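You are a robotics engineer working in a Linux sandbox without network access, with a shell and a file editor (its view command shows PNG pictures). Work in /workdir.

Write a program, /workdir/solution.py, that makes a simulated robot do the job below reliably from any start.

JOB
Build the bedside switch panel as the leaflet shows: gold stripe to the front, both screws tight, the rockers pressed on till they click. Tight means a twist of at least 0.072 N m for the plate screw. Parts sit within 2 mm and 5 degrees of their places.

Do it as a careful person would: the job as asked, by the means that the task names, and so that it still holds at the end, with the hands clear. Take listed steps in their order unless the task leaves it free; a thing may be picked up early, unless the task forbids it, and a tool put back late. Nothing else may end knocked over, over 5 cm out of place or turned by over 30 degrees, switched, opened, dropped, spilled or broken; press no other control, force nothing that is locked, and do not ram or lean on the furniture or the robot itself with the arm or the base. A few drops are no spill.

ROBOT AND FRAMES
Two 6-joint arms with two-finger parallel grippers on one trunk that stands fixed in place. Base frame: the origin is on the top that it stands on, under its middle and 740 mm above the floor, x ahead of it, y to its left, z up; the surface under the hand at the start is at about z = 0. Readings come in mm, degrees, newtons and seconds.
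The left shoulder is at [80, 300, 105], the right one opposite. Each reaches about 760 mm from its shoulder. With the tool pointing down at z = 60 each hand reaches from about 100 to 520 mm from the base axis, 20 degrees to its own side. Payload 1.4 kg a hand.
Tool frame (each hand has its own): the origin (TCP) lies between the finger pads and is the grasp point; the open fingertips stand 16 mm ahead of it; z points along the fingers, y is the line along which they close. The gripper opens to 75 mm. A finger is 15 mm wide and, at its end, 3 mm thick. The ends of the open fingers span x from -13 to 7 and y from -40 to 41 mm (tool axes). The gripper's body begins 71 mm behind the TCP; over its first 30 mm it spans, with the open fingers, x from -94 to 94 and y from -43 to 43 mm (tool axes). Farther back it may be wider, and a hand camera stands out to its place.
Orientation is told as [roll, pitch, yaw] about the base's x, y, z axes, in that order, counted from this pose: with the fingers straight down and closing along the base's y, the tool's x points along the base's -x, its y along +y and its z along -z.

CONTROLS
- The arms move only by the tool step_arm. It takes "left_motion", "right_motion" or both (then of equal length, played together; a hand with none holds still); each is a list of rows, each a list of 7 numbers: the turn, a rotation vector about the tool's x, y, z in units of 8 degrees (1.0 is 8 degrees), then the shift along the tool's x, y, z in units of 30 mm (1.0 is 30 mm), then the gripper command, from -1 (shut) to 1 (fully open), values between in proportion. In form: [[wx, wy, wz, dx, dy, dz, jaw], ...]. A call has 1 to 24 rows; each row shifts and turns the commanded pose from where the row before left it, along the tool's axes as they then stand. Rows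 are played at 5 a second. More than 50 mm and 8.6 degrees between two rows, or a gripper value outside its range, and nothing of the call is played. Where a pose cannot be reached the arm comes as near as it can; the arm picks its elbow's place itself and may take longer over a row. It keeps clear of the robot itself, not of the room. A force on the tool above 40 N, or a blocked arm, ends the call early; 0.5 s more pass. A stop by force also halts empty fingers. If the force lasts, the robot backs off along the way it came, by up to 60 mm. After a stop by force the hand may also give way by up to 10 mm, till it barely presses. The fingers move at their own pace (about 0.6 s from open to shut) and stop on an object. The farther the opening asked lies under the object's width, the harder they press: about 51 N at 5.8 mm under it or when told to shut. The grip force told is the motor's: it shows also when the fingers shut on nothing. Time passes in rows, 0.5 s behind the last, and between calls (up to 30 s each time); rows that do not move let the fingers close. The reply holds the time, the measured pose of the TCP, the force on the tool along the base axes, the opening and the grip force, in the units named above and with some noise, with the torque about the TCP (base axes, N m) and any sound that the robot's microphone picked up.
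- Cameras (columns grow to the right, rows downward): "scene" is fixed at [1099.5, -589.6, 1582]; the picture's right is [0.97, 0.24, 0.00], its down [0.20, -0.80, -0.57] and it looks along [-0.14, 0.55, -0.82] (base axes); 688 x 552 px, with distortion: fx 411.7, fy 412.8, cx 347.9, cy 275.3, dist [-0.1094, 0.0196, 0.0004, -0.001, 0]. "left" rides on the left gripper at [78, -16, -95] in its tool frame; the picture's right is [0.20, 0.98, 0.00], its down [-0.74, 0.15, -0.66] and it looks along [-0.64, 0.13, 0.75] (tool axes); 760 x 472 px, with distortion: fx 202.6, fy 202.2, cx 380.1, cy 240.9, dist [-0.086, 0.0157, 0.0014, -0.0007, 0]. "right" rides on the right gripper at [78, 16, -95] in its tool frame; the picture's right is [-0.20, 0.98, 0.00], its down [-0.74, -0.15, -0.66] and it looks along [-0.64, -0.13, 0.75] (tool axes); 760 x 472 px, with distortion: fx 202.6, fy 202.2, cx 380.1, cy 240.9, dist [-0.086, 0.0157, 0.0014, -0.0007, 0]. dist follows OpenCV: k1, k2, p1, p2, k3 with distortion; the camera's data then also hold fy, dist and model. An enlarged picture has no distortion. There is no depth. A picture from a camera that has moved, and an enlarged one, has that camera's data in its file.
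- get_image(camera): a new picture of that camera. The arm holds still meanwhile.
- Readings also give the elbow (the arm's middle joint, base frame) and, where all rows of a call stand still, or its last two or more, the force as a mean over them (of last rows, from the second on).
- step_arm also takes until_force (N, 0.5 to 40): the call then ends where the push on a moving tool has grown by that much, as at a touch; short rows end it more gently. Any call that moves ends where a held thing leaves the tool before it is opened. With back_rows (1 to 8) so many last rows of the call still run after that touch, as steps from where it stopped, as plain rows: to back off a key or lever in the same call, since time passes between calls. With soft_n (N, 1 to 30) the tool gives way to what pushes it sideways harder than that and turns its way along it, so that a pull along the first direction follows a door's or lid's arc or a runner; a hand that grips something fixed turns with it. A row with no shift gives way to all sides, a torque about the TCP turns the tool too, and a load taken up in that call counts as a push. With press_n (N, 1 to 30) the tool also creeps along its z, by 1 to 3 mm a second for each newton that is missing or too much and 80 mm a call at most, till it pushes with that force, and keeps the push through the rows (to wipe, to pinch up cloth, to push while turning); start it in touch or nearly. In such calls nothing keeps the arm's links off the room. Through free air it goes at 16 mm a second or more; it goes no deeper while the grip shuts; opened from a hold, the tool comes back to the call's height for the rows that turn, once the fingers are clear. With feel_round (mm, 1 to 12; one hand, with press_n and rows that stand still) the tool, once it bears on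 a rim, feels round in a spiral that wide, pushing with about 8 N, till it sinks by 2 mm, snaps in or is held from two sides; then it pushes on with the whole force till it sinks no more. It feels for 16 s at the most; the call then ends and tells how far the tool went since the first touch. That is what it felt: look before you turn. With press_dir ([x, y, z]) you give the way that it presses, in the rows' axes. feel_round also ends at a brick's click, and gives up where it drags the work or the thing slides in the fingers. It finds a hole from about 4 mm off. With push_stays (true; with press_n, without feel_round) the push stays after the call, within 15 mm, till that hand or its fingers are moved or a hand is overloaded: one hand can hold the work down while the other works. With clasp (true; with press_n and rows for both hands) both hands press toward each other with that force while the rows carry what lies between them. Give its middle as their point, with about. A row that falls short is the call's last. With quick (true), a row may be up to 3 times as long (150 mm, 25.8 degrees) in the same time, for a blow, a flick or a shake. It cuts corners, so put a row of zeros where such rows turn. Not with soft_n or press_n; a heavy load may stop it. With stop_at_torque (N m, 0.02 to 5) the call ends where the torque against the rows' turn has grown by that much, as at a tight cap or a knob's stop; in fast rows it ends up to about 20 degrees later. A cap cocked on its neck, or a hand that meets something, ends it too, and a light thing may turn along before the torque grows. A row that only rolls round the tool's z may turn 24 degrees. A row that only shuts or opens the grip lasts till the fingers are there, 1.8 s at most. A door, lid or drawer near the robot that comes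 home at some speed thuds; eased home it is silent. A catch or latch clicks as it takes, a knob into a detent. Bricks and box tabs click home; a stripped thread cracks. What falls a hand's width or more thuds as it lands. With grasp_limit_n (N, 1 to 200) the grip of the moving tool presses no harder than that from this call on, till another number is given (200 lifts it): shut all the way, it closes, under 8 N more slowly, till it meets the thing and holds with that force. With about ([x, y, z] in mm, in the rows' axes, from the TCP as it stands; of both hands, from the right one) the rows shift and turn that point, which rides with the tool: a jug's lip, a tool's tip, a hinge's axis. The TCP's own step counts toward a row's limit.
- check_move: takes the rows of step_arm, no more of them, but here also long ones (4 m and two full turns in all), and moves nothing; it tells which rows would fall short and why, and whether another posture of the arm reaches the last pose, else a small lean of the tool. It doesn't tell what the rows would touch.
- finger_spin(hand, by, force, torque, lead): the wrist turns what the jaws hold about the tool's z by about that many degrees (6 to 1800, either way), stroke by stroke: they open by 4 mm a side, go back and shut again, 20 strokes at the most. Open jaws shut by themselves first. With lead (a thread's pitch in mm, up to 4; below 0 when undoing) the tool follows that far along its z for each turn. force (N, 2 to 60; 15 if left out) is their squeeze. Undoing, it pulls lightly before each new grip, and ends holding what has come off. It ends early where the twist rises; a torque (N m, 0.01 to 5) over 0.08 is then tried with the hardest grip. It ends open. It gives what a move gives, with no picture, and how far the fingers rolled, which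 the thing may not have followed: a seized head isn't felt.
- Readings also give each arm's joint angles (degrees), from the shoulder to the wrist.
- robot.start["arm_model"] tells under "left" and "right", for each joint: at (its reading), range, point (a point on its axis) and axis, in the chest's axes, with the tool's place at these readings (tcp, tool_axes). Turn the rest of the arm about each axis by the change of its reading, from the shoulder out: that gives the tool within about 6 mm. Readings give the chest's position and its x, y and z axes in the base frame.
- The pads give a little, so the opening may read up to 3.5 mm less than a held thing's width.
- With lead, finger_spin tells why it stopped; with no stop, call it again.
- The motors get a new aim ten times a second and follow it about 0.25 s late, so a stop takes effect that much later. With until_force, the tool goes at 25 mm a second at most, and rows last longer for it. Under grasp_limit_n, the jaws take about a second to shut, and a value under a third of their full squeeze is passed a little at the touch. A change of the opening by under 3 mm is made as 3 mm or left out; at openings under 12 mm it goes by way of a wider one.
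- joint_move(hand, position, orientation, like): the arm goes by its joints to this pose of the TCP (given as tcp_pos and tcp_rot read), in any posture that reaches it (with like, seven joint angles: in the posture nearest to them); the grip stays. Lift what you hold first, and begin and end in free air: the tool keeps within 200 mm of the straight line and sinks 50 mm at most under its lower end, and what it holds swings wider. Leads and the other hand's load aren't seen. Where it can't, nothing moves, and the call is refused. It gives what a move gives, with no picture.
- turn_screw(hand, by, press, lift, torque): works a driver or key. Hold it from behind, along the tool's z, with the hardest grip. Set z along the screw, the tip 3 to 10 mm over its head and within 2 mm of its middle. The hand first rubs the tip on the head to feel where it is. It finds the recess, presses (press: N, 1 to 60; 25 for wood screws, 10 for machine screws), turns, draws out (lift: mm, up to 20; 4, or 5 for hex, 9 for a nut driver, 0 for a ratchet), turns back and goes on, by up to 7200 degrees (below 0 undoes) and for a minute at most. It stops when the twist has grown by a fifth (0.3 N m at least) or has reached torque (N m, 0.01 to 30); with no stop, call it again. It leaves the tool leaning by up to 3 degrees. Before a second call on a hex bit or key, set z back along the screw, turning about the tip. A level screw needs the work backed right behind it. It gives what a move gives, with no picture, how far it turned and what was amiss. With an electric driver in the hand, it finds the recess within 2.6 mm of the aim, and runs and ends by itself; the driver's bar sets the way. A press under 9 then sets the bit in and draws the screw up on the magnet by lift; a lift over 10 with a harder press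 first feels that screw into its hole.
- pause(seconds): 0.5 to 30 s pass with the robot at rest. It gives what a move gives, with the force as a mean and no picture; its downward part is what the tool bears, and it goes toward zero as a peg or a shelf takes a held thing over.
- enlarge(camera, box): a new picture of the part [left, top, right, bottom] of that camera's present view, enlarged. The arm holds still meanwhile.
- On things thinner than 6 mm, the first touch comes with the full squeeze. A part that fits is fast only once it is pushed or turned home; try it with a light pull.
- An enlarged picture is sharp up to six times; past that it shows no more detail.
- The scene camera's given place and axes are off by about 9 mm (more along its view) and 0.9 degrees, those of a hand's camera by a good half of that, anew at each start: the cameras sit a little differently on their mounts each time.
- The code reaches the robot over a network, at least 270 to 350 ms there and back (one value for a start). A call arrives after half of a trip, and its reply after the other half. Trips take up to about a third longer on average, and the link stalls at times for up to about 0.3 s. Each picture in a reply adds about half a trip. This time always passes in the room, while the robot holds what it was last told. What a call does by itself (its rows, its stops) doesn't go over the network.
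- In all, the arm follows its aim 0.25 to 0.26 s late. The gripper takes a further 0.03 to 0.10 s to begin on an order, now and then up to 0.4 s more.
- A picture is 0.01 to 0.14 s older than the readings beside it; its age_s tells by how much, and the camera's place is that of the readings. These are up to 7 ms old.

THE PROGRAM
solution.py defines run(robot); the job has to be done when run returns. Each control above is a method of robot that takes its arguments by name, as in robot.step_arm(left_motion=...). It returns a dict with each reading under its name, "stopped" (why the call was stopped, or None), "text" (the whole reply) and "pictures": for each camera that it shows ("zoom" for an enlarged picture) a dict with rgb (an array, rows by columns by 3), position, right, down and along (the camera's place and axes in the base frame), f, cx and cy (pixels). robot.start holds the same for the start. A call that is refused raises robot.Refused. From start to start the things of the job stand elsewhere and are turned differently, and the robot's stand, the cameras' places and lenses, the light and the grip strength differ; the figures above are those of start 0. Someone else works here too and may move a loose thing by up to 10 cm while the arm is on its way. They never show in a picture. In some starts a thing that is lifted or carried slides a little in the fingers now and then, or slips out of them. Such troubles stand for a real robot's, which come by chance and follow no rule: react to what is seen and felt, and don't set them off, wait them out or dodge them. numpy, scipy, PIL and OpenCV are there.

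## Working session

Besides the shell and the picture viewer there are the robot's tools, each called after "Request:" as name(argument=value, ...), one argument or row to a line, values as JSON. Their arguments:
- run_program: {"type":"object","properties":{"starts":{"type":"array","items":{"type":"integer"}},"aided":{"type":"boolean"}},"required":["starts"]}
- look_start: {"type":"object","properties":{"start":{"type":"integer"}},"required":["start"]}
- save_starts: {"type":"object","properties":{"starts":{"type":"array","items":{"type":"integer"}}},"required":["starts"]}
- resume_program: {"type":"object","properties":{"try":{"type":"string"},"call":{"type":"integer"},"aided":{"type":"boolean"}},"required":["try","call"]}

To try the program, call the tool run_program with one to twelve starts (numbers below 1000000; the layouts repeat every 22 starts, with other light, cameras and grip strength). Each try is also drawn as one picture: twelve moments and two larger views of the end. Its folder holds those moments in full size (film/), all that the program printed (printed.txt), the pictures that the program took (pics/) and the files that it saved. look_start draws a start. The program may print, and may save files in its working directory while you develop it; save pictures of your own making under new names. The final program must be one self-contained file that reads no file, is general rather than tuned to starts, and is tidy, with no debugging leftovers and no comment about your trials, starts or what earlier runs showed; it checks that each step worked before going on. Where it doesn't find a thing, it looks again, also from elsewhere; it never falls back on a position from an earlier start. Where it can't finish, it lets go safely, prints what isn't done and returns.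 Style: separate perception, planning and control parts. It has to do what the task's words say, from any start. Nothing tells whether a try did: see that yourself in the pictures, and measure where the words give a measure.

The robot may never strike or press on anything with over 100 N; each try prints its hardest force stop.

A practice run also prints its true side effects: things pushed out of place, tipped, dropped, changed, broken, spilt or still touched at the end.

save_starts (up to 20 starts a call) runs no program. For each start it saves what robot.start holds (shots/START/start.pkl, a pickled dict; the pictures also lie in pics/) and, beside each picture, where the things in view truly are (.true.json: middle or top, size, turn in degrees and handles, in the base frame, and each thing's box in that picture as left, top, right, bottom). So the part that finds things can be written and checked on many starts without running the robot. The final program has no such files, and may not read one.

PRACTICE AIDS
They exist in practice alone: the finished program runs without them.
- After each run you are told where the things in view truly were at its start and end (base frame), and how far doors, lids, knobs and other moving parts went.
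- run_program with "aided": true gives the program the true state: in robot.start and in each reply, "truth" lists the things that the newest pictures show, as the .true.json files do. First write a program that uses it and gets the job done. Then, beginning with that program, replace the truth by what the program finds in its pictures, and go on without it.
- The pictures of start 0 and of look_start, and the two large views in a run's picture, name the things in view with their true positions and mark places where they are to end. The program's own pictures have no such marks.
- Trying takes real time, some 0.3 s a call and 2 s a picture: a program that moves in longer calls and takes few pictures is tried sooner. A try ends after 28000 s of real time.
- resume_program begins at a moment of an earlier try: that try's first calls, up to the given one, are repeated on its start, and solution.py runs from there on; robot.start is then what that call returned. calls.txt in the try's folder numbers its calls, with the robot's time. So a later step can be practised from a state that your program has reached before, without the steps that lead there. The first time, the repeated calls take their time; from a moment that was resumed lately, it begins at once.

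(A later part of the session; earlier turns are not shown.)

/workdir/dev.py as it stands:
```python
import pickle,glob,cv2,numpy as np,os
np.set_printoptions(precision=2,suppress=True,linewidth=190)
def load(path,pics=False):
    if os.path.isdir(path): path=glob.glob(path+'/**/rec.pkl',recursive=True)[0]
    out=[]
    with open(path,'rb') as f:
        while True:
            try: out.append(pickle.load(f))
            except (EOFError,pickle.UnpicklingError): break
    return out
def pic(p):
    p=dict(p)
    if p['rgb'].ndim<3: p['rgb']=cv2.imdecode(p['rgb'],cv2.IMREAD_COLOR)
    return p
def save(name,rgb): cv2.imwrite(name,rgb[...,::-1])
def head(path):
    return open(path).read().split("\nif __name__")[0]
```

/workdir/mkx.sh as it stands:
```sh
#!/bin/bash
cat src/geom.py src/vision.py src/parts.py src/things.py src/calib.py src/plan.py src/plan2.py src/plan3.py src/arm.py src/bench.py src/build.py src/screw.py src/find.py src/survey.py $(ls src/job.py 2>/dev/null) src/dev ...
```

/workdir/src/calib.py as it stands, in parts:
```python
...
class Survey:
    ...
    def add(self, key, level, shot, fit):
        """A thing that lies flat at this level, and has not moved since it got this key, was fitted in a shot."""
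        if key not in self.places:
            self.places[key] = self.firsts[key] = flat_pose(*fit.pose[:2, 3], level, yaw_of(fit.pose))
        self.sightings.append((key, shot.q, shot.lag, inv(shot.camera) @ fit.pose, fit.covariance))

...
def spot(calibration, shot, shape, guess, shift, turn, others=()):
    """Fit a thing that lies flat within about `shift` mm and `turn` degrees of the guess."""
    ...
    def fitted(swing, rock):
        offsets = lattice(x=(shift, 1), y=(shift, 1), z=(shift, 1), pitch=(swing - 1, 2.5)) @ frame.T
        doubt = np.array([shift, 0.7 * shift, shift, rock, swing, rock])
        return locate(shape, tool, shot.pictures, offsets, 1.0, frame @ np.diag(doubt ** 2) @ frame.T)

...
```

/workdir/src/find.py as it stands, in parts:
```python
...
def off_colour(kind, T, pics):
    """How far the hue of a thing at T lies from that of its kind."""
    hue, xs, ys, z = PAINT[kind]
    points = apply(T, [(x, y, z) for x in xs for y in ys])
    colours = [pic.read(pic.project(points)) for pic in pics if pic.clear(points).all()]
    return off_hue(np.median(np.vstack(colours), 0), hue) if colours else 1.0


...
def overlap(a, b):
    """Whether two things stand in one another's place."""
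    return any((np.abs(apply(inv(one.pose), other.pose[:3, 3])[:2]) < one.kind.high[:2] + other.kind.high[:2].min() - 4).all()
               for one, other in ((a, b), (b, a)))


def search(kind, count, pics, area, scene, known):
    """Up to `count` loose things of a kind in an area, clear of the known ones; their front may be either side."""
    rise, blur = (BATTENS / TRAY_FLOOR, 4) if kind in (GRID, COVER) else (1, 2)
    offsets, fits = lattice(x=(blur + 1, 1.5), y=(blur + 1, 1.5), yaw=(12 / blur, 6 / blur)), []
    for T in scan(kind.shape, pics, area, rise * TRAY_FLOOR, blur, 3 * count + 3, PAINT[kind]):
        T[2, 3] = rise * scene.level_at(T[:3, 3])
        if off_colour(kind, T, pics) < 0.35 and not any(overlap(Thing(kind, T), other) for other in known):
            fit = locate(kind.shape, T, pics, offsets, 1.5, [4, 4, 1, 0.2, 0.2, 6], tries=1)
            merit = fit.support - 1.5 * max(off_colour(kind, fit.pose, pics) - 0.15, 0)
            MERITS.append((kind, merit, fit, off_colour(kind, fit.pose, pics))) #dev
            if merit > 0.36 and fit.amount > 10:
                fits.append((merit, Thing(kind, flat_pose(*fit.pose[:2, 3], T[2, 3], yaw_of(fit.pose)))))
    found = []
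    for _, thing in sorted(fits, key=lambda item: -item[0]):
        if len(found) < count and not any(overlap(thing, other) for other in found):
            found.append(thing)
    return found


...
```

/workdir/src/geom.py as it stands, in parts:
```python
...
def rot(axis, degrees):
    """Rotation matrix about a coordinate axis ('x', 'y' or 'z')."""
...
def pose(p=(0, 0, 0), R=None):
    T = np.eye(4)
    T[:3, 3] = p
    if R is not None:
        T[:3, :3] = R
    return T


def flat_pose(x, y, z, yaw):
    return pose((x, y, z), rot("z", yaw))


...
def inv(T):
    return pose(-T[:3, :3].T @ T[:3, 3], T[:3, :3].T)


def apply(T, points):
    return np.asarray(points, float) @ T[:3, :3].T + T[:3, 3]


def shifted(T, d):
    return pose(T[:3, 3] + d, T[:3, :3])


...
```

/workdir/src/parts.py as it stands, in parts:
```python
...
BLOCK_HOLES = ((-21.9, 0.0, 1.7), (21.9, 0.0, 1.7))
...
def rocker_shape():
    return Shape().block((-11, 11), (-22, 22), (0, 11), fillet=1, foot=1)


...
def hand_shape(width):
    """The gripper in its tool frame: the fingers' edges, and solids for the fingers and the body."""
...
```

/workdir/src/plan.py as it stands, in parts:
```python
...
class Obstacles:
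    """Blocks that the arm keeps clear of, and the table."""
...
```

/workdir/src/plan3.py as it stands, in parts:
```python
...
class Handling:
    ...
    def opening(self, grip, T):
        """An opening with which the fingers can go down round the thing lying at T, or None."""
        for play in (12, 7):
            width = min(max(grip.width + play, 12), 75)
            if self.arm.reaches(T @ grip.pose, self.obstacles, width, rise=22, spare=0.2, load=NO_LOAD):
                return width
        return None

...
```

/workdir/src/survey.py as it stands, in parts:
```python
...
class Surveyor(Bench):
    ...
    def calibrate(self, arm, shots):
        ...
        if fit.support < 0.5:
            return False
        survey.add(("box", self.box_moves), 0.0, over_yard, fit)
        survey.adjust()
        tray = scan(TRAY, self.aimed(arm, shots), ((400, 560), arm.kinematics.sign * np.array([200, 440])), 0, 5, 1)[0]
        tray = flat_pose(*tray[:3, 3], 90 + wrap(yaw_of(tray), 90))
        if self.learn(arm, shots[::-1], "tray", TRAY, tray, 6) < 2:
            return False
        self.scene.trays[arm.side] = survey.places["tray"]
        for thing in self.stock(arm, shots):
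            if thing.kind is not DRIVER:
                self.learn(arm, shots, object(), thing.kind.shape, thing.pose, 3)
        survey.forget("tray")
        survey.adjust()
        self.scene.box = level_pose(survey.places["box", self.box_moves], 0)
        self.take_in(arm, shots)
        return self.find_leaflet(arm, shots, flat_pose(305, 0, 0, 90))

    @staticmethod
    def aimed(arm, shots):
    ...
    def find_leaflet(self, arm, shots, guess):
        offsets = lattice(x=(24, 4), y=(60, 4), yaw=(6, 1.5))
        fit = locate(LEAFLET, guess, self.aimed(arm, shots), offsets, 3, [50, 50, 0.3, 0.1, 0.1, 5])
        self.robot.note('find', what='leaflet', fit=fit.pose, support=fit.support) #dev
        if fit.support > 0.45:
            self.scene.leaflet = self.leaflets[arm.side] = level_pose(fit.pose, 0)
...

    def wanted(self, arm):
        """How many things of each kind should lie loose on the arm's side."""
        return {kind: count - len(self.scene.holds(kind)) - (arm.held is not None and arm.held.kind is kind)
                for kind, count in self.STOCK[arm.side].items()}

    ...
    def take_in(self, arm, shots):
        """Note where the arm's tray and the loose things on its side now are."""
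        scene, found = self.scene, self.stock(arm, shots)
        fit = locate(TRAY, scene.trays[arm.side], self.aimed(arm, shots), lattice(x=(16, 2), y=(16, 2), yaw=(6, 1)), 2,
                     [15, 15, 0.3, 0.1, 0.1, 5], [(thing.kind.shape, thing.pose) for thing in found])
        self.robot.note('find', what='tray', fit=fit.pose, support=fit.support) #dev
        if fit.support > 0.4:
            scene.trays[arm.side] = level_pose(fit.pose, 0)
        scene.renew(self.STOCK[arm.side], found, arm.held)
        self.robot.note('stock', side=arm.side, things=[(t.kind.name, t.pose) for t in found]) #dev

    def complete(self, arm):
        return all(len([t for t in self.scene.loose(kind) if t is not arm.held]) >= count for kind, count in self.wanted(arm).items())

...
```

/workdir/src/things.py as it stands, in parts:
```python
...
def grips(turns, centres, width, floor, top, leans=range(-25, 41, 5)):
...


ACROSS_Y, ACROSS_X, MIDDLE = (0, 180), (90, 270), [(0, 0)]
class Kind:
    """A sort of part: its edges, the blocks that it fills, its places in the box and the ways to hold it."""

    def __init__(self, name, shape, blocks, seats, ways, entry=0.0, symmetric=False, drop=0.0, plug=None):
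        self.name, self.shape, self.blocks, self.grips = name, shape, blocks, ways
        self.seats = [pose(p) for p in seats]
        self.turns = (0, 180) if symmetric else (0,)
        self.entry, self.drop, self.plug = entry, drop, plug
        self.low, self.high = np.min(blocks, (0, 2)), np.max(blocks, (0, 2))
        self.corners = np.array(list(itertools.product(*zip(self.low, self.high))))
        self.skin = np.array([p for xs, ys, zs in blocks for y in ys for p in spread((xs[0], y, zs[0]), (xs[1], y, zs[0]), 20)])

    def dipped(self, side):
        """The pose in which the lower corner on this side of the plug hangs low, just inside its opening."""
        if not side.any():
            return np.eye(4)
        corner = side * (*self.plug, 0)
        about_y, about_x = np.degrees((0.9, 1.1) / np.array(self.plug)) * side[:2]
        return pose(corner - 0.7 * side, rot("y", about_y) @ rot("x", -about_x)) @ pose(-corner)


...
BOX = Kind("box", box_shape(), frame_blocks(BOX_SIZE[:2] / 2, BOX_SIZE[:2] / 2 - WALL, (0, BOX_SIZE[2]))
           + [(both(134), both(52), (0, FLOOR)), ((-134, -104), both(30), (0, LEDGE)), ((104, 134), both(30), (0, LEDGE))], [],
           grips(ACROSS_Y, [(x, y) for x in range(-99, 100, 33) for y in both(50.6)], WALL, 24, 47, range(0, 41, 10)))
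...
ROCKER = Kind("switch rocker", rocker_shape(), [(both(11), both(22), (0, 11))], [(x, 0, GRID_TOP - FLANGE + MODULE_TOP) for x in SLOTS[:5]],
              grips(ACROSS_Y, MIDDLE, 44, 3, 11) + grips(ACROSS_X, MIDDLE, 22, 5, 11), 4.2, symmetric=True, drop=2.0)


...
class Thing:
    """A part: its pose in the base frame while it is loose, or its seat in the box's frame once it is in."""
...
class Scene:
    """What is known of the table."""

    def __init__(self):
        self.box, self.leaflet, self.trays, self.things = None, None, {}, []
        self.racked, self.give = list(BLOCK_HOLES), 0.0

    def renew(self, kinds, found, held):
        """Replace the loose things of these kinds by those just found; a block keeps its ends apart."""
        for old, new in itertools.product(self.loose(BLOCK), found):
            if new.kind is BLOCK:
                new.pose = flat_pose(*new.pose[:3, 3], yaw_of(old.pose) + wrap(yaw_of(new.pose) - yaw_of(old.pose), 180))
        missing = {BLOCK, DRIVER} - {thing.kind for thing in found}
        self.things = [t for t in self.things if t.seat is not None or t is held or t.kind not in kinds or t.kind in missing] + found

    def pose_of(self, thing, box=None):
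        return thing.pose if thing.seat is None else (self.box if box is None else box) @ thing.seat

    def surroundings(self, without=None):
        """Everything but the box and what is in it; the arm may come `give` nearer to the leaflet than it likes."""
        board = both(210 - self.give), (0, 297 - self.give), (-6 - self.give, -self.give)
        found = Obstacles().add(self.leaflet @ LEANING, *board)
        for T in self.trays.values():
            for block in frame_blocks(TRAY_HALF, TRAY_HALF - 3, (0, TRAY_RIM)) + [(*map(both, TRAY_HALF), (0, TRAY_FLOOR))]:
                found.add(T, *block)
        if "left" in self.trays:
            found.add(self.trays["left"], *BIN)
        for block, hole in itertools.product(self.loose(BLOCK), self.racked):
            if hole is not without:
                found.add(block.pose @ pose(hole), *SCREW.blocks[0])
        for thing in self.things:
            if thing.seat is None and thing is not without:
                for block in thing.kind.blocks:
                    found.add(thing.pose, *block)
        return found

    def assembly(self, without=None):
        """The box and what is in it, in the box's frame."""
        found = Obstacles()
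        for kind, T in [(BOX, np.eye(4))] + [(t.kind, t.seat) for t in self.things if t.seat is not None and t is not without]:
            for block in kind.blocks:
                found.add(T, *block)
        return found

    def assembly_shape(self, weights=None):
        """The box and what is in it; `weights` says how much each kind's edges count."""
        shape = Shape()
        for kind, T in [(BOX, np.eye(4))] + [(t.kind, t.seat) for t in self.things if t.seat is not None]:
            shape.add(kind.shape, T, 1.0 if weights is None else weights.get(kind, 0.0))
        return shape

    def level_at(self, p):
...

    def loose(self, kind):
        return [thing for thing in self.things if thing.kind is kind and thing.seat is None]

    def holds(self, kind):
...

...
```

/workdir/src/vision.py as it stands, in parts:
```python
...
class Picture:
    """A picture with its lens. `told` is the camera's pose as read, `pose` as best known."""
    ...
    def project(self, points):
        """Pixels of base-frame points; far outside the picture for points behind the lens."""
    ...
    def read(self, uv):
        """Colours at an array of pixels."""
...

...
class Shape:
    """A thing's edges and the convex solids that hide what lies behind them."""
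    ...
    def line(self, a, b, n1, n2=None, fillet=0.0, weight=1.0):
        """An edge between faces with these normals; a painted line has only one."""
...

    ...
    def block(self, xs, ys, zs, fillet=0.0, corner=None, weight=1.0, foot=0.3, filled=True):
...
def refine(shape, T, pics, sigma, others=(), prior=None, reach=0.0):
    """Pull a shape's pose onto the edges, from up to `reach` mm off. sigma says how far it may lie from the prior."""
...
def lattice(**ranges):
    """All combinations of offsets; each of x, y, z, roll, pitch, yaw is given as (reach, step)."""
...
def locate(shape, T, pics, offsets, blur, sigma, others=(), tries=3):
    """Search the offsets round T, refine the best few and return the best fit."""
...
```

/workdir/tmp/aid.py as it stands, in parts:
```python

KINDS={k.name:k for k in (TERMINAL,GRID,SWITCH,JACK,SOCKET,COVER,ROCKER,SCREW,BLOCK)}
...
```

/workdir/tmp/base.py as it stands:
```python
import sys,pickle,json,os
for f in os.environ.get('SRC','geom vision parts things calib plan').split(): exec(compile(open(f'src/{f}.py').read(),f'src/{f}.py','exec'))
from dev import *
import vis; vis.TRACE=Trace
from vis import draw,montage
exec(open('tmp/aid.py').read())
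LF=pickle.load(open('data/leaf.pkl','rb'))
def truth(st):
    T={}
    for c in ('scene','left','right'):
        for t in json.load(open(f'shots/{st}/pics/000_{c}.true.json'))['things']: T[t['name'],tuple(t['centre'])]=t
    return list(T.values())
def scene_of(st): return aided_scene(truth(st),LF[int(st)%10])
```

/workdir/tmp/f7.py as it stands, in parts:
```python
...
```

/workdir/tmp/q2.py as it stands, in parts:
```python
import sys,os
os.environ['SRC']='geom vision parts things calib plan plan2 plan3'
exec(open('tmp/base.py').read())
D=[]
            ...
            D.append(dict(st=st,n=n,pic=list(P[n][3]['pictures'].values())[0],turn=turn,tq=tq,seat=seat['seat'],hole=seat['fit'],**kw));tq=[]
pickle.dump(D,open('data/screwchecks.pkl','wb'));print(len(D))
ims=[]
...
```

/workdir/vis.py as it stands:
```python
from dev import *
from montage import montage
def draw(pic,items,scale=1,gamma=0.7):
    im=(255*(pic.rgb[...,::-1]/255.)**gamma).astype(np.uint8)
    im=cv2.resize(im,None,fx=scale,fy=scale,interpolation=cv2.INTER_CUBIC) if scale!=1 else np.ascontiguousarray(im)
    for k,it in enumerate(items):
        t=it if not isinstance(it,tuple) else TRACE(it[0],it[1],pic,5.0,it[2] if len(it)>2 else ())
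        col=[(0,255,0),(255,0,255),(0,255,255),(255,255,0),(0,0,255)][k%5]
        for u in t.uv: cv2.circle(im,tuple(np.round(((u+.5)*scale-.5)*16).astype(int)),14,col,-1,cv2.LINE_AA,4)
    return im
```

View /workdir/tmp/m1.png

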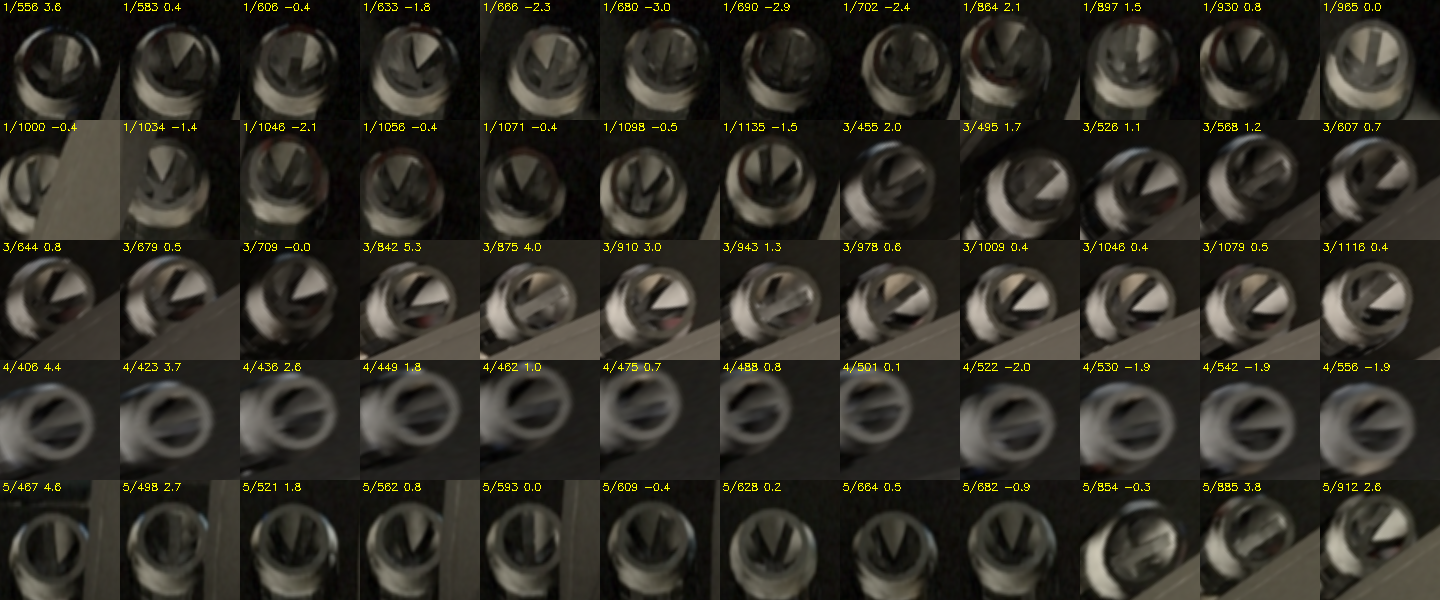

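```bash
cd /workdir && cat > tmp/q3.py <<'E'
import sys,os
os.environ['SRC']='geom vision parts things calib plan plan2 plan3'
exec(open('tmp/base.py').read())
D=pickle.load(open('data/screwchecks.pkl','rb'))
def patch(d):
    p=Picture(pic(d['pic']));p.pose=d['camera']
    g=np.arange(-6,6.01,0.1);pts=d['fit'][:3,3]+np.stack([*np.meshgrid(g,g),np.full((len(g),)*2,25.)],-1)
    im=np.log(p.read(p.project(pts)).mean(2)+10)
    return cv2.GaussianBlur(im,(0,0),1.5)-cv2.GaussianBlur(im,(0,0),6)
def same(a,b,r=24):
    c=60;t=a[c-r:c+r+1,c-r:c+r+1];m=(np.hypot(*np.mgrid[-r:r+1,-r:r+1])<=r).astype(np.float32)
    return cv2.matchTemplate(b,t,cv2.TM_CCOEFF_NORMED,mask=m).max()
last=None;line=''
for d in D:
    d['p']=patch(d)
    if last and last['st']==d['st'] and last['seat'][0,3]==d['seat'][0,3] and d['turn']>last['turn']:
        line+=f" {d['turn']/360:.1f}t/{(d['turn']-last['turn'])%90:.0f}:{min(same(last['p'],d['p']),same(d['p'],last['p'])):.2f}"
    else: line+=f"\n{d['st']} {d['n']}"
    last=d
print(line)
E
./py tmp/q3.py
```

```text
1 556 1.9t/59:0.52 3.3t/59:0.53 4.7t/59:0.60 6.1t/59:0.42 6.1t/2:0.68 6.1t/3:0.51 6.3t/45:0.49
1 864 1.9t/58:0.42 3.3t/59:0.44 4.7t/58:0.52 6.1t/58:0.42 7.1t/75:0.51 7.1t/3:0.48 7.1t/3:0.56 7.6t/79:0.66 9.0t/57:0.56 10.4t/57:0.79
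3 455 1.9t/60:0.47 3.3t/59:0.39 4.2t/70:0.44 5.7t/60:0.47 7.1t/59:0.68 8.5t/59:0.93 9.0t/81:0.92
3 842 1.9t/60:0.47 3.3t/60:0.45 4.7t/59:0.49 6.1t/60:0.45 7.5t/57:0.78 9.0t/57:0.95 10.4t/58:0.96 11.8t/57:0.81
4 406 1.0t/89:0.81 1.7t/89:0.75 2.5t/89:0.76 3.2t/89:0.91 4.0t/89:0.92 4.7t/89:0.89 5.5t/89:0.90 6.2t/88:0.82 6.2t/5:0.93 6.3t/14:0.62 6.3t/6:0.92
5 467 1.8t/28:0.50 3.1t/28:0.45 4.4t/28:0.52 5.8t/27:0.62 6.2t/53:0.45 7.0t/48:0.52 8.0t/61:0.61 8.4t/79:0.73
5 854 1.9t/59:0.51 3.3t/59:0.43 4.7t/59:0.36 6.1t/59:0.52 7.5t/57:0.94 7.6t/11:0.82 7.6t/7:0.84 7.6t/8:0.86 7.6t/15:0.94 8.6t/68:0.83 10.0t/58:0.79
9 470 1.9t/59:0.54 3.3t/59:0.53 4.7t/59:0.50 6.1t/59:0.47 6.4t/1:0.72 7.3t/68:0.53 7.8t/83:0.67 7.8t/7:0.86
9 779 1.9t/60:0.59 3.3t/59:0.52 4.7t/59:0.63 6.1t/59:0.63 6.6t/0:0.61 7.1t/79:0.89 7.3t/71:0.88 8.2t/68:0.93 8.7t/78:0.93 9.6t/68:0.77 11.1t/58:0.91
```

```bash
cd /workdir && cat > tmp/q4.py <<'E'
from dev import *
for st in (1,3,4,5,9):
    L=load(f'runs/028_start{st}');line='';turn=0
    for i,(n,name,kw,r,_) in enumerate(L):
        if name=='note:spin': turn=0;line+=f"\n{st} sw{kw['sweep']} l{kw['lean']}:"
        if name=='note:stroke':
            turn+=kw['turned']
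            if turn>4.2*360 and turn<10*360: line+=f" {'|' if turn>6.2*360>turn-kw['turned'] else ''}{kw['torque']:.0f},{-kw['lag']*10:.0f}" if kw['lag'] else f" S{kw['turned']:.0f}"
    print(line,end='')
E
./py tmp/q4.py | grep -v ':$'
```

```text
1 sw170 l0: 1,5 9,4 5,4 8,1 14,10 S2 S3 S45
1 sw170 l0: 2,13 6,10 6,11 9,10 5,11 |7,11 9,10 S7 S3 S3 15,17 10,17 11,18 12,16 13,15 7,11
3 sw170 l5: 7,12 S-0 6,11 7,12 4,9 4,14 |9,16 14,16 10,15 11,18 12,14 3,10 S0
3 sw170 l5: 5,13 5,14 6,11 3,12 5,11 |11,22 13,15 17,22 16,20 17,19 17,22 13,19 9,18
4 sw90 l20: 6,12 6,14 5,13 6,12 6,16 5,15 2,15 6,17 |13,19 S5 S14 S6
5 sw160 l10: 7,12 3,16 6,17 8,15 S143 |16,16 16,17 12,15 13,19 S13 17,20 S10
5 sw170 l5: 4,14 5,17 2,15 7,16 8,14 |13,18 6,18 11,23 S11 S7 S8 S15 16,18 14,19 18,17 15,16 9,14
9 sw170 l0: 6,13 3,11 2,11 6,12 9,14 S91 9,17 9,18 9,19 S4 S7
9 sw170 l10: 9,12 5,13 6,12 6,13 5,11 |13,12 S11 7,14 S71 11,17 14,14 S168 15,20 15,17
```

```bash
cd /workdir && cat > tmp/q5.py <<'E'
from dev import *
import sys
f=lambda v:','.join(f'{x:.1f}' for x in v)
kind=sys.argv[1]
for st in (0,1,2,3,4,5,7,9):
    L=load(f'runs/028_start{st}');line=f'{st}:';c=0
    for i,(n,name,kw,r,_) in enumerate(L):
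        if name=='note:insert' and kw['kind']==kind:
            c+=1
            if c<6: line+=f" {n}[{f(kw['log'][0][:2])}>{f(kw['log'][-1])}{'' if kw['short']==0 else 'X'}]"
        if name=='note:press' and c<5: line+=f" p{kw['force']}{'s' if kw['snapped'] else ''}"
    print(line,c)
E
./py tmp/q5.py screw;./py tmp/q5.py "switch rocker"; for s in 0 2 7; do grep '!' runs/028_start$s/printed.txt | grep screw| head -3; done
```

```text
0: 482[1.0,0.9>-0.1,1.5,10.5] 487[-1.2,0.2>-0.9,0.9,10.3] 493[-0.7,0.9>-0.6,0.9,20.6] 503[-0.6,0.6>-0.5,2.7,19.5] 509[-1.0,-0.2>-1.2,1.9,19.5] 10
1: 550[-1.3,-0.1>-0.0,2.8,3.0] 858[-0.6,-0.3>-0.7,-0.4,4.0] 2
2: 440[1.7,0.8>-0.5,0.3,9.1] 445[-0.4,-0.2>-1.4,0.1,9.6] 450[0.6,0.3>-1.3,0.1,9.3] 457[0.9,-0.2>-0.4,-0.0,9.2] 464[0.5,-0.0>-0.5,0.5,9.0] 10
3: 422[-0.7,-0.7>-1.6,0.1,10.1] 433[-0.7,-0.9>-1.4,0.6,10.6] 444[-0.2,0.1>-1.6,0.5,10.4] 449[-1.3,-0.7>-1.8,-0.4,6.6] 784[-1.3,0.2>4.2,-2.4,20.0] 11
4: 402[0.0,0.0>-1.5,0.6,3.7] p15s p18s p21s p21 p21 p21s p21 p18 p18 p18 p21s 1
5: 442[-2.0,2.3>-2.3,2.5,19.7] 452[-2.3,-0.8>-1.4,-1.5,19.7] 461[-0.2,1.3>-0.2,1.7,2.0] 810[-1.2,0.0>-0.2,-1.2,10.0] 817[-0.2,0.1>-0.7,-0.8,9.9] 9
7: p33 p30 p15s p30 p15s p21s p27s 0
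9: 464[0.5,0.7>0.5,0.3,3.6] 773[0.1,-0.0>-1.3,0.0,3.7] 2
0: p18s 670[-0.6,-0.5>0.3,1.1,0.0] p21s 699[-1.8,-0.7>-0.7,0.2,2.2] p30s 726[-2.1,0.9>0.2,-0.1,-0.3] 747[-0.8,-0.6>1.0,-0.8,1.2X] 758[-0.1,0.2>3.1,-3.9,7.1X] 7
1: 0
2: 653[0.9,-0.5>0.2,-1.1,6.1X] p33 669[0.3,2.1>-1.0,-0.1,3.8X] 676[2.3,1.7>1.5,1.3,4.0X] p33 692[0.1,0.3>-1.6,0.3,4.3X] 723[2.0,-0.4>-1.1,-1.2,-0.6X] 15
3: 0
4: p15s 671[2.3,0.3>-0.8,0.3,0.7] 695[0.1,0.3>-1.9,0.6,4.0X] 702[-1.1,0.5>-2.5,-1.8,4.4X] 711[-0.1,1.7>1.3,-1.2,8.2X] 720[0.6,0.5>-0.6,-2.1,7.6X] 22
5: 0
7: 609[0.5,-1.0>1.2,0.4,3.0X] 620[7.6,-2.9>3.9,0.7,3.1X] 629[0.7,0.3>2.2,1.0,3.1X] 640[-0.8,3.0>1.1,4.1,3.2X] 677[-0.9,-1.0>0.3,4.2,3.1X] 28
9: 0
537 screw 1 ! the screw does not find its hole
545 screw 1 ! the screw is not where it was
553 screw 1 ! the screw is not where it was
493 screw 1 ! the screw does not find its hole
501 screw 1 ! the screw is not where it was
509 screw 1 ! the screw is not where it was
468 screw 1 ! the screw is not where it was
476 screw 1 ! the screw is not where it was
484 screw 1 ! the screw is not where it was
```

```bash
cd /workdir && ./py tmp/a1.py runs/028_start4 640 730 sight,held,seat,check,insert,choice,press | cut -c1-150 | head -40; sed -n 1,30p tmp/x8.py | grep -n "def check" ; grep -n "def check" -A12 tmp/*.py | head -20
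```

```text
645 sight screw bloc | 2.0 6.0 0.4 0.0 -0.0 -0.8 | sup 0.45 220
645 sight screw | 0.1 -0.1 0.0 0.0 0.0 0.0 | sup 0.2 45
651 choice switch rocker 270.0 0.0 [0. 0.] 0.0 None False
653 sight switch roc | 0.1 -0.4 -0.3 0.0 -0.0 -0.9 | sup 0.64 114
660 held switch roc | 0.3 0.3 0.1 0.0 -0.0 -0.0 | sup 0.66 98
662 held switch roc | -0.2 0.3 -0.7 -0.0 0.0 0.0 | sup 0.67 81
662 seat switch roc | -0.5 0.7 0.3 0.1 -0.1 -0.0 | sup 0.75 518
665 held switch roc | 0.3 -0.4 0.9 0.0 0.0 0.0 | sup 0.7 88
665 seat switch roc | -0.4 0.3 -0.1 0.0 -0.0 -0.0 | sup 0.73 459
670 step_arm heard: snap
670 press {'force': 15, 'snapped': True, 'read': [1.2, -1.1, 17.7]}
671 insert 0 2.3 0.3 10.2 > -0.7 0.0 1.9 > -0.8 0.3 0.7
674 check switch roc | -0.4 1.0 0.2 0.0 -0.0 -0.1 | sup 0.69 108
674 choice switch rocker 0.0 20.0 [0. 0.] 0.0 None False
676 sight switch roc | 1.6 -1.3 -0.3 0.0 -0.0 -0.7 | sup 0.64 208
685 held switch roc | -0.1 0.1 -0.3 -0.0 0.0 -0.0 | sup 0.7 235
687 held switch roc | -0.5 0.0 0.3 0.0 0.0 -0.0 | sup 0.69 140
687 seat switch roc | -2.9 0.4 0.5 -0.0 0.0 -0.1 | sup 0.66 788
694 held switch roc | -0.0 0.0 0.1 0.0 0.0 -0.0 | sup 0.63 178
694 seat switch roc | -0.4 0.7 -0.1 -0.1 -0.1 0.0 | sup 0.63 439
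695 insert -1 0.1 0.3 8.9 > -1.9 0.6 4.0
701 held switch roc | -0.5 -0.0 -0.0 0.0 -2.9 0.0 | sup 0.71 180
701 seat switch roc | -0.4 -0.0 0.0 -0.0 -0.1 -0.0 | sup 0.63 444
702 insert -1 -1.1 0.5 9.5 > -2.5 -1.8 4.4
710 held switch roc | 0.3 0.0 -0.0 0.0 0.0 -0.0 | sup 0.79 180
710 seat switch roc | 0.0 0.1 0.2 -0.1 0.2 -0.2 | sup 0.65 409
711 insert -1 -0.1 1.7 8.0 > 1.3 -1.2 8.2
719 held switch roc | 0.1 -0.1 -0.3 0.1 -2.6 -0.3 | sup 0.74 181
719 seat switch roc | -0.1 -0.1 0.1 0.1 0.2 0.0 | sup 0.65 422
720 insert -1 0.6 0.5 7.9 > -0.6 -2.1 7.6
tmp/x5.py:3:def check(b,arm,thing,box):
tmp/x5.py-4-    kind=thing.kind;T=box@thing.seat
tmp/x5.py-5-    shot=arm.look(None if kind in(GRID,COVER) else apply(T,kind.corners*1.5))
tmp/x5.py-6-    f=spot(arm.calibration,shot,kind.shape,T,2,3)
tmp/x5.py-7-    b.robot.note('check',kind=kind.name,guess=T,fit=f.pose,support=f.support,amount=f.amount,camera=shot.camera,tool=arm.tool,width=arm.width)
tmp/x5.py-8-def fit_part(b,arm,kind,i,extra=None):
tmp/x5.py-9-    sc=b.scene
tmp/x5.py-10-    thing=min([t for t in sc.things if t.kind is kind and t.seat is None],key=lambda t:t.pose[1,3])
tmp/x5.py-11-    placing,held=b.fetch(arm,thing,kind.seats[i])
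tmp/x5.py-12-    box,held=b.insert(arm,thing,placing,held)
tmp/x5.py-13-    if extra: extra(box,held)
tmp/x5.py-14-    thing.seat=placing.seat;b.release(arm,placing.grip.width+(4 if placing.short else 8))
tmp/x5.py-15-    check(b,arm,thing,box);checkpoint(b.robot,b);print(kind.name,i,'done at',b.robot.n)
```

```bash
cd /workdir && ./py tmp/a2.py runs/028_start4 3 480 653 665 674 694 701 719
```

```text
(no output)
```

View /workdir/tmp/m1.png

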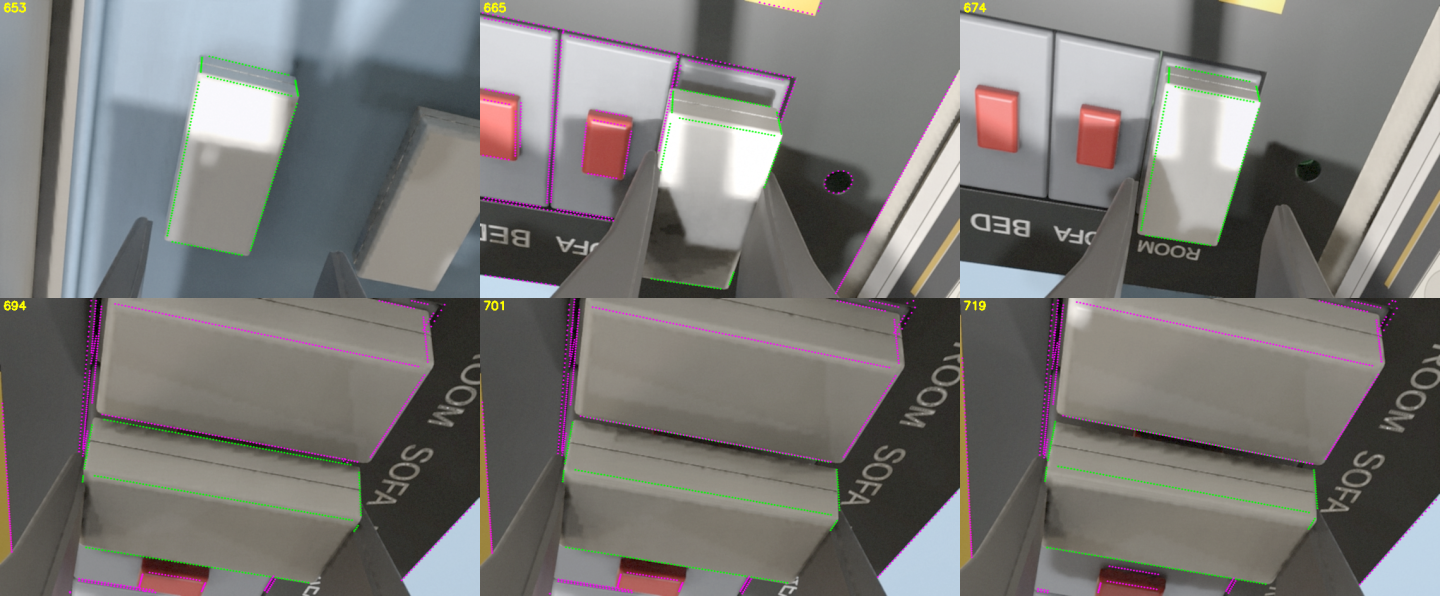

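```bash
cd /workdir
python3 - <<'E'
import re
def sub(path,a,b,count=1):
    s=open(path).read();assert a in s,(path,a);open(path,'w').write(s.replace(a,b,count))
sub('src/parts.py','''    return Shape().block((-11, 11), (-22, 22), (0, 11), fillet=1, foot=1)
''','''    s = Shape().block((-11, 11), (-22, 22), (0, 11), fillet=1, foot=1)
    for k in (-1, 1):
        s.line((-10, k * 22, 5), (10, k * 22, 5), k * Y).line((k * 11, -21, 5), (k * 11, 21, 5), k * X)
    return s
''')
sub('src/parts.py','''    """A sort of part: its edges, the blocks that it fills, its places in the box and the ways to hold it."""

    def __init__(self, name, shape, blocks, seats, ways, entry=0.0, symmetric=False, drop=0.0, plug=None):
        self.name, self.shape, self.blocks, self.grips = name, shape, blocks, ways
        self.seats = [pose(p) for p in seats]
        self.turns = (0, 180) if symmetric else (0,)
        self.entry, self.drop, self.plug = entry, drop, plug
''','''    """A sort of part: its edges, the blocks that it fills, its places in the box and the ways to hold it.

    It meets its opening `entry` above its seat and may be let go `drop` above it. `plug` is half the size of the
    foot that goes into the opening, or of the cavity that goes over a boss if the part is hollow."""

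    def __init__(self, name, shape, blocks, seats, ways, entry=0.0, symmetric=False, drop=0.0, plug=None, hollow=False):
        self.name, self.shape, self.blocks, self.grips = name, shape, blocks, ways
        self.seats = [pose(p) for p in seats]
        self.turns = (0, 180) if symmetric else (0,)
        self.entry, self.drop, self.plug, self.hollow = entry, drop, plug, hollow
''')
sub('src/parts.py','''        """The pose in which the lower corner on this side of the plug hangs low, just inside its opening."""
        if not side.any():
            return np.eye(4)
        corner = side * (*self.plug, 0)
        about_y, about_x = np.degrees((0.9, 1.1) / np.array(self.plug)) * side[:2]
        return pose(corner - 0.7 * side, rot("y", about_y) @ rot("x", -about_x)) @ pose(-corner)
''','''        """The pose in which the plug's corner on this side hangs low, just clear of the corner that it is to meet."""
        if not side.any():
            return np.eye(4)
        corner, (dips, aside) = side * (*self.plug, 0), ((0.7, 0.7), 1.2) if self.hollow else ((0.9, 1.1), -0.7)
        about_y, about_x = np.degrees(np.divide(dips, self.plug)) * side[:2]
        return pose(corner + aside * side, rot("y", about_y) @ rot("x", -about_x)) @ pose(-corner)
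''')
sub('src/parts.py','''4.2, symmetric=True, drop=2.0)''','''4.2, symmetric=True,
              plug=(5.3, 7.8), hollow=True)''')
sub('src/parts.py','''grips(ACROSS_Y, MIDDLE, 44, 3, 11) + grips(ACROSS_X, MIDDLE, 22, 5, 11)''','''grips(ACROSS_Y, MIDDLE, 44, 4, 11) + grips(ACROSS_X, MIDDLE, 22, 5, 11)''')
sub('src/things.py','''    def assembly_shape(self, weights=None):
        """The box and what is in it; `weights` says how much each kind's edges count."""
        shape = Shape()
        for kind, T in [(BOX, np.eye(4))] + [(t.kind, t.seat) for t in self.things if t.seat is not None]:
            shape.add(kind.shape, T, 1.0 if weights is None else weights.get(kind, 0.0))
        return shape
''','''    def assembly_shape(self, without=None, only=None):
        """The shape of the box and what is in it, with the edges of all kinds or of `only` one."""
        shape = Shape()
        for kind, T in self.fitted(without):
            shape.add(kind.shape, T, float(only in (None, kind)))
        return shape
''')
sub('src/things.py','''    def assembly(self, without=None):
        """The box and what is in it, in the box's frame."""
        found = Obstacles()
        for kind, T in [(BOX, np.eye(4))] + [(t.kind, t.seat) for t in self.things if t.seat is not None and t is not without]:
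''','''    def fitted(self, without):
        return [(BOX, np.eye(4))] + [(t.kind, t.seat) for t in self.things if t.seat is not None and t is not without]

    def assembly(self, without=None):
        """The box and what is in it, in the box's frame."""
        found = Obstacles()
        for kind, T in self.fitted(without):
''')
sub('src/things.py','''    def pose_of(self, thing, box=None):
        return thing.pose if thing.seat is None else (self.box if box is None else box) @ thing.seat

''','')
sub('src/things.py','def renew(self, kinds, found, held):','def renew(self, kinds, found):')
sub('src/things.py','t.seat is not None or t is held or t.kind','t.seat is not None or t.kind')
sub('src/things.py','(-6 - self.give, -self.give)','(-6 - abs(self.give), -self.give)')
sub('src/things.py','''        self.racked, self.give = list(BLOCK_HOLES), 0.0
''','''        self.racked, self.give = list(BLOCK_HOLES), self.GIVES[0]
''')
sub('src/things.py','''    """What is known of the table."""
''','''    """What is known of the table."""

    GIVES = (-5, -2, 0, 3, 6, 10)
''')
sub('src/things.py','''the arm may come `give` nearer to the leaflet than it likes.''','''the leaflet counts as smaller by `give`.''')
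sub('src/things.py','''    def loose(self, kind):''','''    def behind_leaflet(self, p):
        x, y, _ = apply(inv(self.leaflet), p)
        return abs(x) < 215 and y > -8

    def loose(self, kind):''')
sub('src/find.py','''        if off_colour(kind, T, pics) < 0.35 and not any(overlap(Thing(kind, T), other) for other in known):''','''        taken = scene.behind_leaflet(T[:3, 3]) or any(overlap(Thing(kind, T), other) for other in known)
        if not taken and off_colour(kind, T, pics) < 0.35:''')
sub('src/survey.py','''        self.scene.trays[arm.side] = survey.places["tray"]
''','''        self.scene.trays[arm.side] = survey.places["tray"]
        if not self.find_leaflet(arm, shots, flat_pose(305, 0, 0, 90)):
            return False
''')
sub('src/survey.py','''        return self.find_leaflet(arm, shots, flat_pose(305, 0, 0, 90))

''','''        return self.find_leaflet(arm, shots, self.scene.leaflet)

''')
sub('src/survey.py','''        return {kind: count - len(self.scene.holds(kind)) - (arm.held is not None and arm.held.kind is kind)
                for kind, count in self.STOCK[arm.side].items()}''','''        return {kind: count - len(self.scene.holds(kind)) for kind, count in self.STOCK[arm.side].items()}''')
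sub('src/survey.py','found, arm.held)','found)')
sub('src/survey.py','''len([t for t in self.scene.loose(kind) if t is not arm.held]) >= count''','''len(self.scene.loose(kind)) >= count''')
s=open('src/calib.py').read()
s+='''

def spot_seated(calibration, shot, shape, rest, seat):
    """Fit a thing that was let go at its seat; `rest` is what stands round it, in the seat's frame.
    Returns the fit, with its pose in that frame, and the seat's pose."""
    seat = spot(calibration, shot, rest, seat, 1.5, 1.0, [(shape, seat)]).pose
    doubt, others = [0.6, 0.6, 5.0, 0.7, 0.7, 0.5], [(rest, seat)]
    home = refine(shape, seat, shot.pictures, [0.6, 0.6, 0.5, 0.3, 0.3, 0.5], others, reach=1)
    high = locate(shape, shifted(seat, 7 * Z), shot.pictures, lattice(x=(1, 1), y=(1, 1), z=(6, 1)), 1.0, doubt, others)
    fit = high if high.support > home.support + 0.06 else home
    fit.pose = inv(seat) @ fit.pose
    return fit, seat
'''
open('src/calib.py','w').write(s)
E
cat > tmp/q6.py <<'E'
import sys,os
os.environ['SRC']='geom vision parts things calib plan plan2 plan3'
exec(open('tmp/base.py').read())
import collections
class C:
    def doubt(s,*a): return np.diag([.7,.7,.7,.2,.2,.2])**2
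class S: q=lag=0
O=collections.defaultdict(list)
for st in (0,1,2,3,4,5,7,9):
    L=load(f'runs/028_start{st}');P={x[0]:x for x in L if x[3].get('pictures')}
    for n,name,kw,r,_ in L:
        if name=='note:seat': last=kw
        if name=='note:check' and kw['kind']!='screw':
            k=KINDS[kw['kind']];p=Picture(pic(list(P[n][3]['pictures'].values())[0]));p.pose=kw['camera'];p.hidden_by=[(hand_shape(max(kw['width'],0)),kw['tool'])]
            s=Shape().add(BOX.shape)
            for nm,T in last['inside']: s.add(KINDS[nm].shape,T)
            sh=S();sh.pictures=[p];res=[]
            for dz in (0,4):
                rest=Shape().add(s,inv(last['seat']@pose((0,0,-dz))))
                f,seat=spot_seated(C(),sh,k.shape,rest,kw['guess']@pose((0,0,-dz)));res+=[f.pose[2,3],f.support]
            O[k.name].append(res+[st,n])
for k,v in O.items():
    v=np.array(v);print(k,len(v),'z0',np.sort(v[:,0])[[0,-3,-2,-1]].round(1),'sup',np.sort(v[:,1])[:3].round(2),'| z4',np.sort(v[:,2])[[0,1,2,len(v)//2,-1]].round(1),'sup',np.sort(v[:,3])[:2].round(2),v[v[:,1].argmin(),4:],v[v[:,0].argmax(),4:])
E
./py tmp/q6.py
```

```text
Traceback (most recent call last):
  File "<stdin>", line 10, in <module>
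  File "<stdin>", line 3, in sub
AssertionError: ('src/parts.py', '    """A sort of part: its edges, the blocks that it fills, its places in the box and the ways to hold it."""\n\n    def __init__(self, name, shape, blocks, seats, ways, entry=0.0, symmetric=False, drop=0.0, plug=None):\n        self.name, self.shape, self.blocks, self.grips = name, shape, blocks, ways\n        self.seats = [pose(p) for p in seats]\n        self.turns = (0, 180) if symmetric else (0,)\n        self.entry, self.drop, self.plug = entry, drop, plug\n')
Traceback (most recent call last):
  File "/workdir/tmp/q6.py", line 20, in <module>
    f,seat=spot_seated(C(),sh,k.shape,rest,kw['guess']@pose((0,0,-dz)));res+=[f.pose[2,3],f.support]
           ^^^^^^^^^^^
NameError: name 'spot_seated' is not defined
```

```bash
cd /workdir && grep -n "class Kind" -A14 src/parts.py | cat -A | cut -c1-160 | head -20
```

```text
(no output)
```

```bash
cd /workdir && cat > ed.py <<'E'
import glob
def sub(a,b):
    hits=[p for p in glob.glob('src/*.py') if a in open(p).read()]
    assert len(hits)==1,(hits,a[:90])
    s=open(hits[0]).read();assert s.count(a)==1,(s.count(a),a[:90]);open(hits[0],'w').write(s.replace(a,b))
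def cut(a,b,new=''):
    """replace from the start of a up to (not including) b"""
    hits=[p for p in glob.glob('src/*.py') if a in open(p).read()]
    assert len(hits)==1,(hits,a[:90])
    s=open(hits[0]).read();i=s.index(a);j=s.index(b,i+1) if b else len(s);open(hits[0],'w').write(s[:i]+new+s[j:])
E
python3 - <<'E'
from ed import *
sub('''    """A sort of part: its edges, the blocks that it fills, its places in the box and the ways to hold it."""

    def __init__(self, name, shape, blocks, seats, ways, entry=0.0, symmetric=False, drop=0.0, plug=None):
        self.name, self.shape, self.blocks, self.grips = name, shape, blocks, ways
        self.seats = [pose(p) for p in seats]
        self.turns = (0, 180) if symmetric else (0,)
        self.entry, self.drop, self.plug = entry, drop, plug
''','''    """A sort of part: its edges, the blocks that it fills, its places in the box and the ways to hold it.

    It meets its opening `entry` above its seat and may be let go `drop` above it. `plug` is half the size of the
    foot that goes into the opening, or of the cavity that goes over a boss if the part is hollow."""

    def __init__(self, name, shape, blocks, seats, ways, entry=0.0, symmetric=False, drop=0.0, plug=None, hollow=False):
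        self.name, self.shape, self.blocks, self.grips = name, shape, blocks, ways
        self.seats = [pose(p) for p in seats]
        self.turns = (0, 180) if symmetric else (0,)
        self.entry, self.drop, self.plug, self.hollow = entry, drop, plug, hollow
''')
sub('''        """The pose in which the lower corner on this side of the plug hangs low, just inside its opening."""
        if not side.any():
            return np.eye(4)
        corner = side * (*self.plug, 0)
        about_y, about_x = np.degrees((0.9, 1.1) / np.array(self.plug)) * side[:2]
        return pose(corner - 0.7 * side, rot("y", about_y) @ rot("x", -about_x)) @ pose(-corner)
''','''        """The pose in which the plug's corner on this side hangs low, just clear of the corner that it is to meet."""
        if not side.any():
            return np.eye(4)
        corner = side * (*self.plug, 0)
        dips, aside = ((0.7, 0.7), 1.2) if self.hollow else ((0.9, 1.1), -0.7)
        about_y, about_x = np.degrees(np.divide(dips, self.plug)) * side[:2]
        return pose(corner + aside * side, rot("y", about_y) @ rot("x", -about_x)) @ pose(-corner)
''')
sub('''4.2, symmetric=True, drop=2.0)''','''4.2, symmetric=True,
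              plug=(5.3, 7.8), hollow=True)''')
sub('''grips(ACROSS_Y, MIDDLE, 44, 3, 11) + grips(ACROSS_X, MIDDLE, 22, 5, 11)''','''grips(ACROSS_Y, MIDDLE, 44, 4, 11) + grips(ACROSS_X, MIDDLE, 22, 5, 11)''')
sub('''    def assembly_shape(self, weights=None):
        """The box and what is in it; `weights` says how much each kind's edges count."""
        shape = Shape()
        for kind, T in [(BOX, np.eye(4))] + [(t.kind, t.seat) for t in self.things if t.seat is not None]:
            shape.add(kind.shape, T, 1.0 if weights is None else weights.get(kind, 0.0))
        return shape
''','''    def assembly_shape(self, without=None, only=None):
        """The shape of the box and what is in it, with the edges of all kinds or of `only` one."""
        shape = Shape()
        for kind, T in self.fitted(without):
            shape.add(kind.shape, T, float(only in (None, kind)))
        return shape
''')
sub('''    def assembly(self, without=None):
        """The box and what is in it, in the box's frame."""
        found = Obstacles()
        for kind, T in [(BOX, np.eye(4))] + [(t.kind, t.seat) for t in self.things if t.seat is not None and t is not without]:
''','''    def fitted(self, without):
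        return [(BOX, np.eye(4))] + [(t.kind, t.seat) for t in self.things if t.seat is not None and t is not without]

    def assembly(self, without=None):
        """The box and what is in it, in the box's frame."""
        found = Obstacles()
        for kind, T in self.fitted(without):
''')
sub('''    def pose_of(self, thing, box=None):
        return thing.pose if thing.seat is None else (self.box if box is None else box) @ thing.seat

''','')
sub('def renew(self, kinds, found, held):','def renew(self, kinds, found):')
sub('t.seat is not None or t is held or t.kind','t.seat is not None or t.kind')
sub('(-6 - self.give, -self.give)','(-6 - abs(self.give), -self.give)')
sub('''        self.racked, self.give = list(BLOCK_HOLES), 0.0
''','''        self.racked, self.give = list(BLOCK_HOLES), self.GIVES[0]
''')
sub('''    """What is known of the table."""
''','''    """What is known of the table."""

    GIVES = (-5, -2, 0, 3, 6, 10)
''')
sub('''the arm may come `give` nearer to the leaflet than it likes.''','''the leaflet counts as smaller by `give`.''')
sub('''    def loose(self, kind):''','''    def behind_leaflet(self, p):
        x, y, _ = apply(inv(self.leaflet), p)
        return abs(x) < 215 and y > -8

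    def loose(self, kind):''')
sub('''        if off_colour(kind, T, pics) < 0.35 and not any(overlap(Thing(kind, T), other) for other in known):''','''        taken = scene.behind_leaflet(T[:3, 3]) or any(overlap(Thing(kind, T), other) for other in known)
        if not taken and off_colour(kind, T, pics) < 0.35:''')
sub('''        return self.find_leaflet(arm, shots, flat_pose(305, 0, 0, 90))

''','''        return self.find_leaflet(arm, shots, self.scene.leaflet)

''')
sub('''        self.scene.trays[arm.side] = survey.places["tray"]
''','''        self.scene.trays[arm.side] = survey.places["tray"]
        if not self.find_leaflet(arm, shots, flat_pose(305, 0, 0, 90)):
            return False
''')
sub('''        return {kind: count - len(self.scene.holds(kind)) - (arm.held is not None and arm.held.kind is kind)
                for kind, count in self.STOCK[arm.side].items()}''','''        return {kind: count - len(self.scene.holds(kind)) for kind, count in self.STOCK[arm.side].items()}''')
sub('found, arm.held)','found)')
sub('''len([t for t in self.scene.loose(kind) if t is not arm.held]) >= count''','''len(self.scene.loose(kind)) >= count''')
s=open('src/calib.py').read()
s+='''

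def spot_seated(calibration, shot, shape, rest, seat):
    """Fit a thing that was let go at its seat; `rest` is what stands round it, in the seat's frame.
    Returns the fit, with its pose in that frame, and the seat's pose."""
    seat = spot(calibration, shot, rest, seat, 1.5, 1.0, [(shape, seat)]).pose
    doubt, others = [0.6, 0.6, 5.0, 0.7, 0.7, 0.5], [(rest, seat)]
    home = refine(shape, seat, shot.pictures, [0.6, 0.6, 0.5, 0.3, 0.3, 0.5], others, reach=1)
    high = locate(shape, shifted(seat, 7 * Z), shot.pictures, lattice(x=(1, 1), y=(1, 1), z=(6, 1)), 1.0, doubt, others)
    fit = high if high.support > home.support + 0.06 else home
    fit.pose = inv(seat) @ fit.pose
    return fit, seat
'''
open('src/calib.py','w').write(s)
E
./py tmp/q6.py
```

```text
terminal block 8 z0 [-0.1  0.3  0.4  0.4] sup [0.66 0.66 0.68] | z4 [3.9 4.1 4.3 4.3 4.5] sup [0.66 0.66] [ 2. 76.] [  5. 102.]
grid frame 8 z0 [-0.1  0.2  0.2  0.2] sup [0.71 0.71 0.71] | z4 [2.6 2.8 3.9 4.2 4.3] sup [0.68 0.69] [  0. 149.] [  0. 149.]
switch module 40 z0 [-0.7  0.3  0.3  0.3] sup [0.44 0.45 0.45] | z4 [0.7 0.7 2.9 3.7 4.5] sup [0.44 0.46] [  7. 262.] [  9. 184.]
telephone jack module 8 z0 [-0.8 -0.4 -0.3 -0.1] sup [0.56 0.62 0.63] | z4 [2.7 3.1 3.2 3.4 3.8] sup [0.56 0.65] [  9. 352.] [  2. 332.]
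socket module 8 z0 [-0.9 -0.5 -0.2 -0. ] sup [0.58 0.65 0.69] | z4 [2.7 2.8 3.  3.2 3.9] sup [0.59 0.66] [  7. 416.] [  7. 416.]
cover plate 8 z0 [-0.1  0.3  0.3  0.4] sup [0.76 0.76 0.76] | z4 [1.4 4.  4.  4.4 5.2] sup [0.71 0.75] [  4. 383.] [  2. 419.]
switch rocker 19 z0 [-0.4  0.6  0.9  1.3] sup [0.58 0.63 0.63] | z4 [3.5 3.6 3.6 3.9 5.3] sup [0.63 0.64] [  4. 924.] [   7. 1035.]
```

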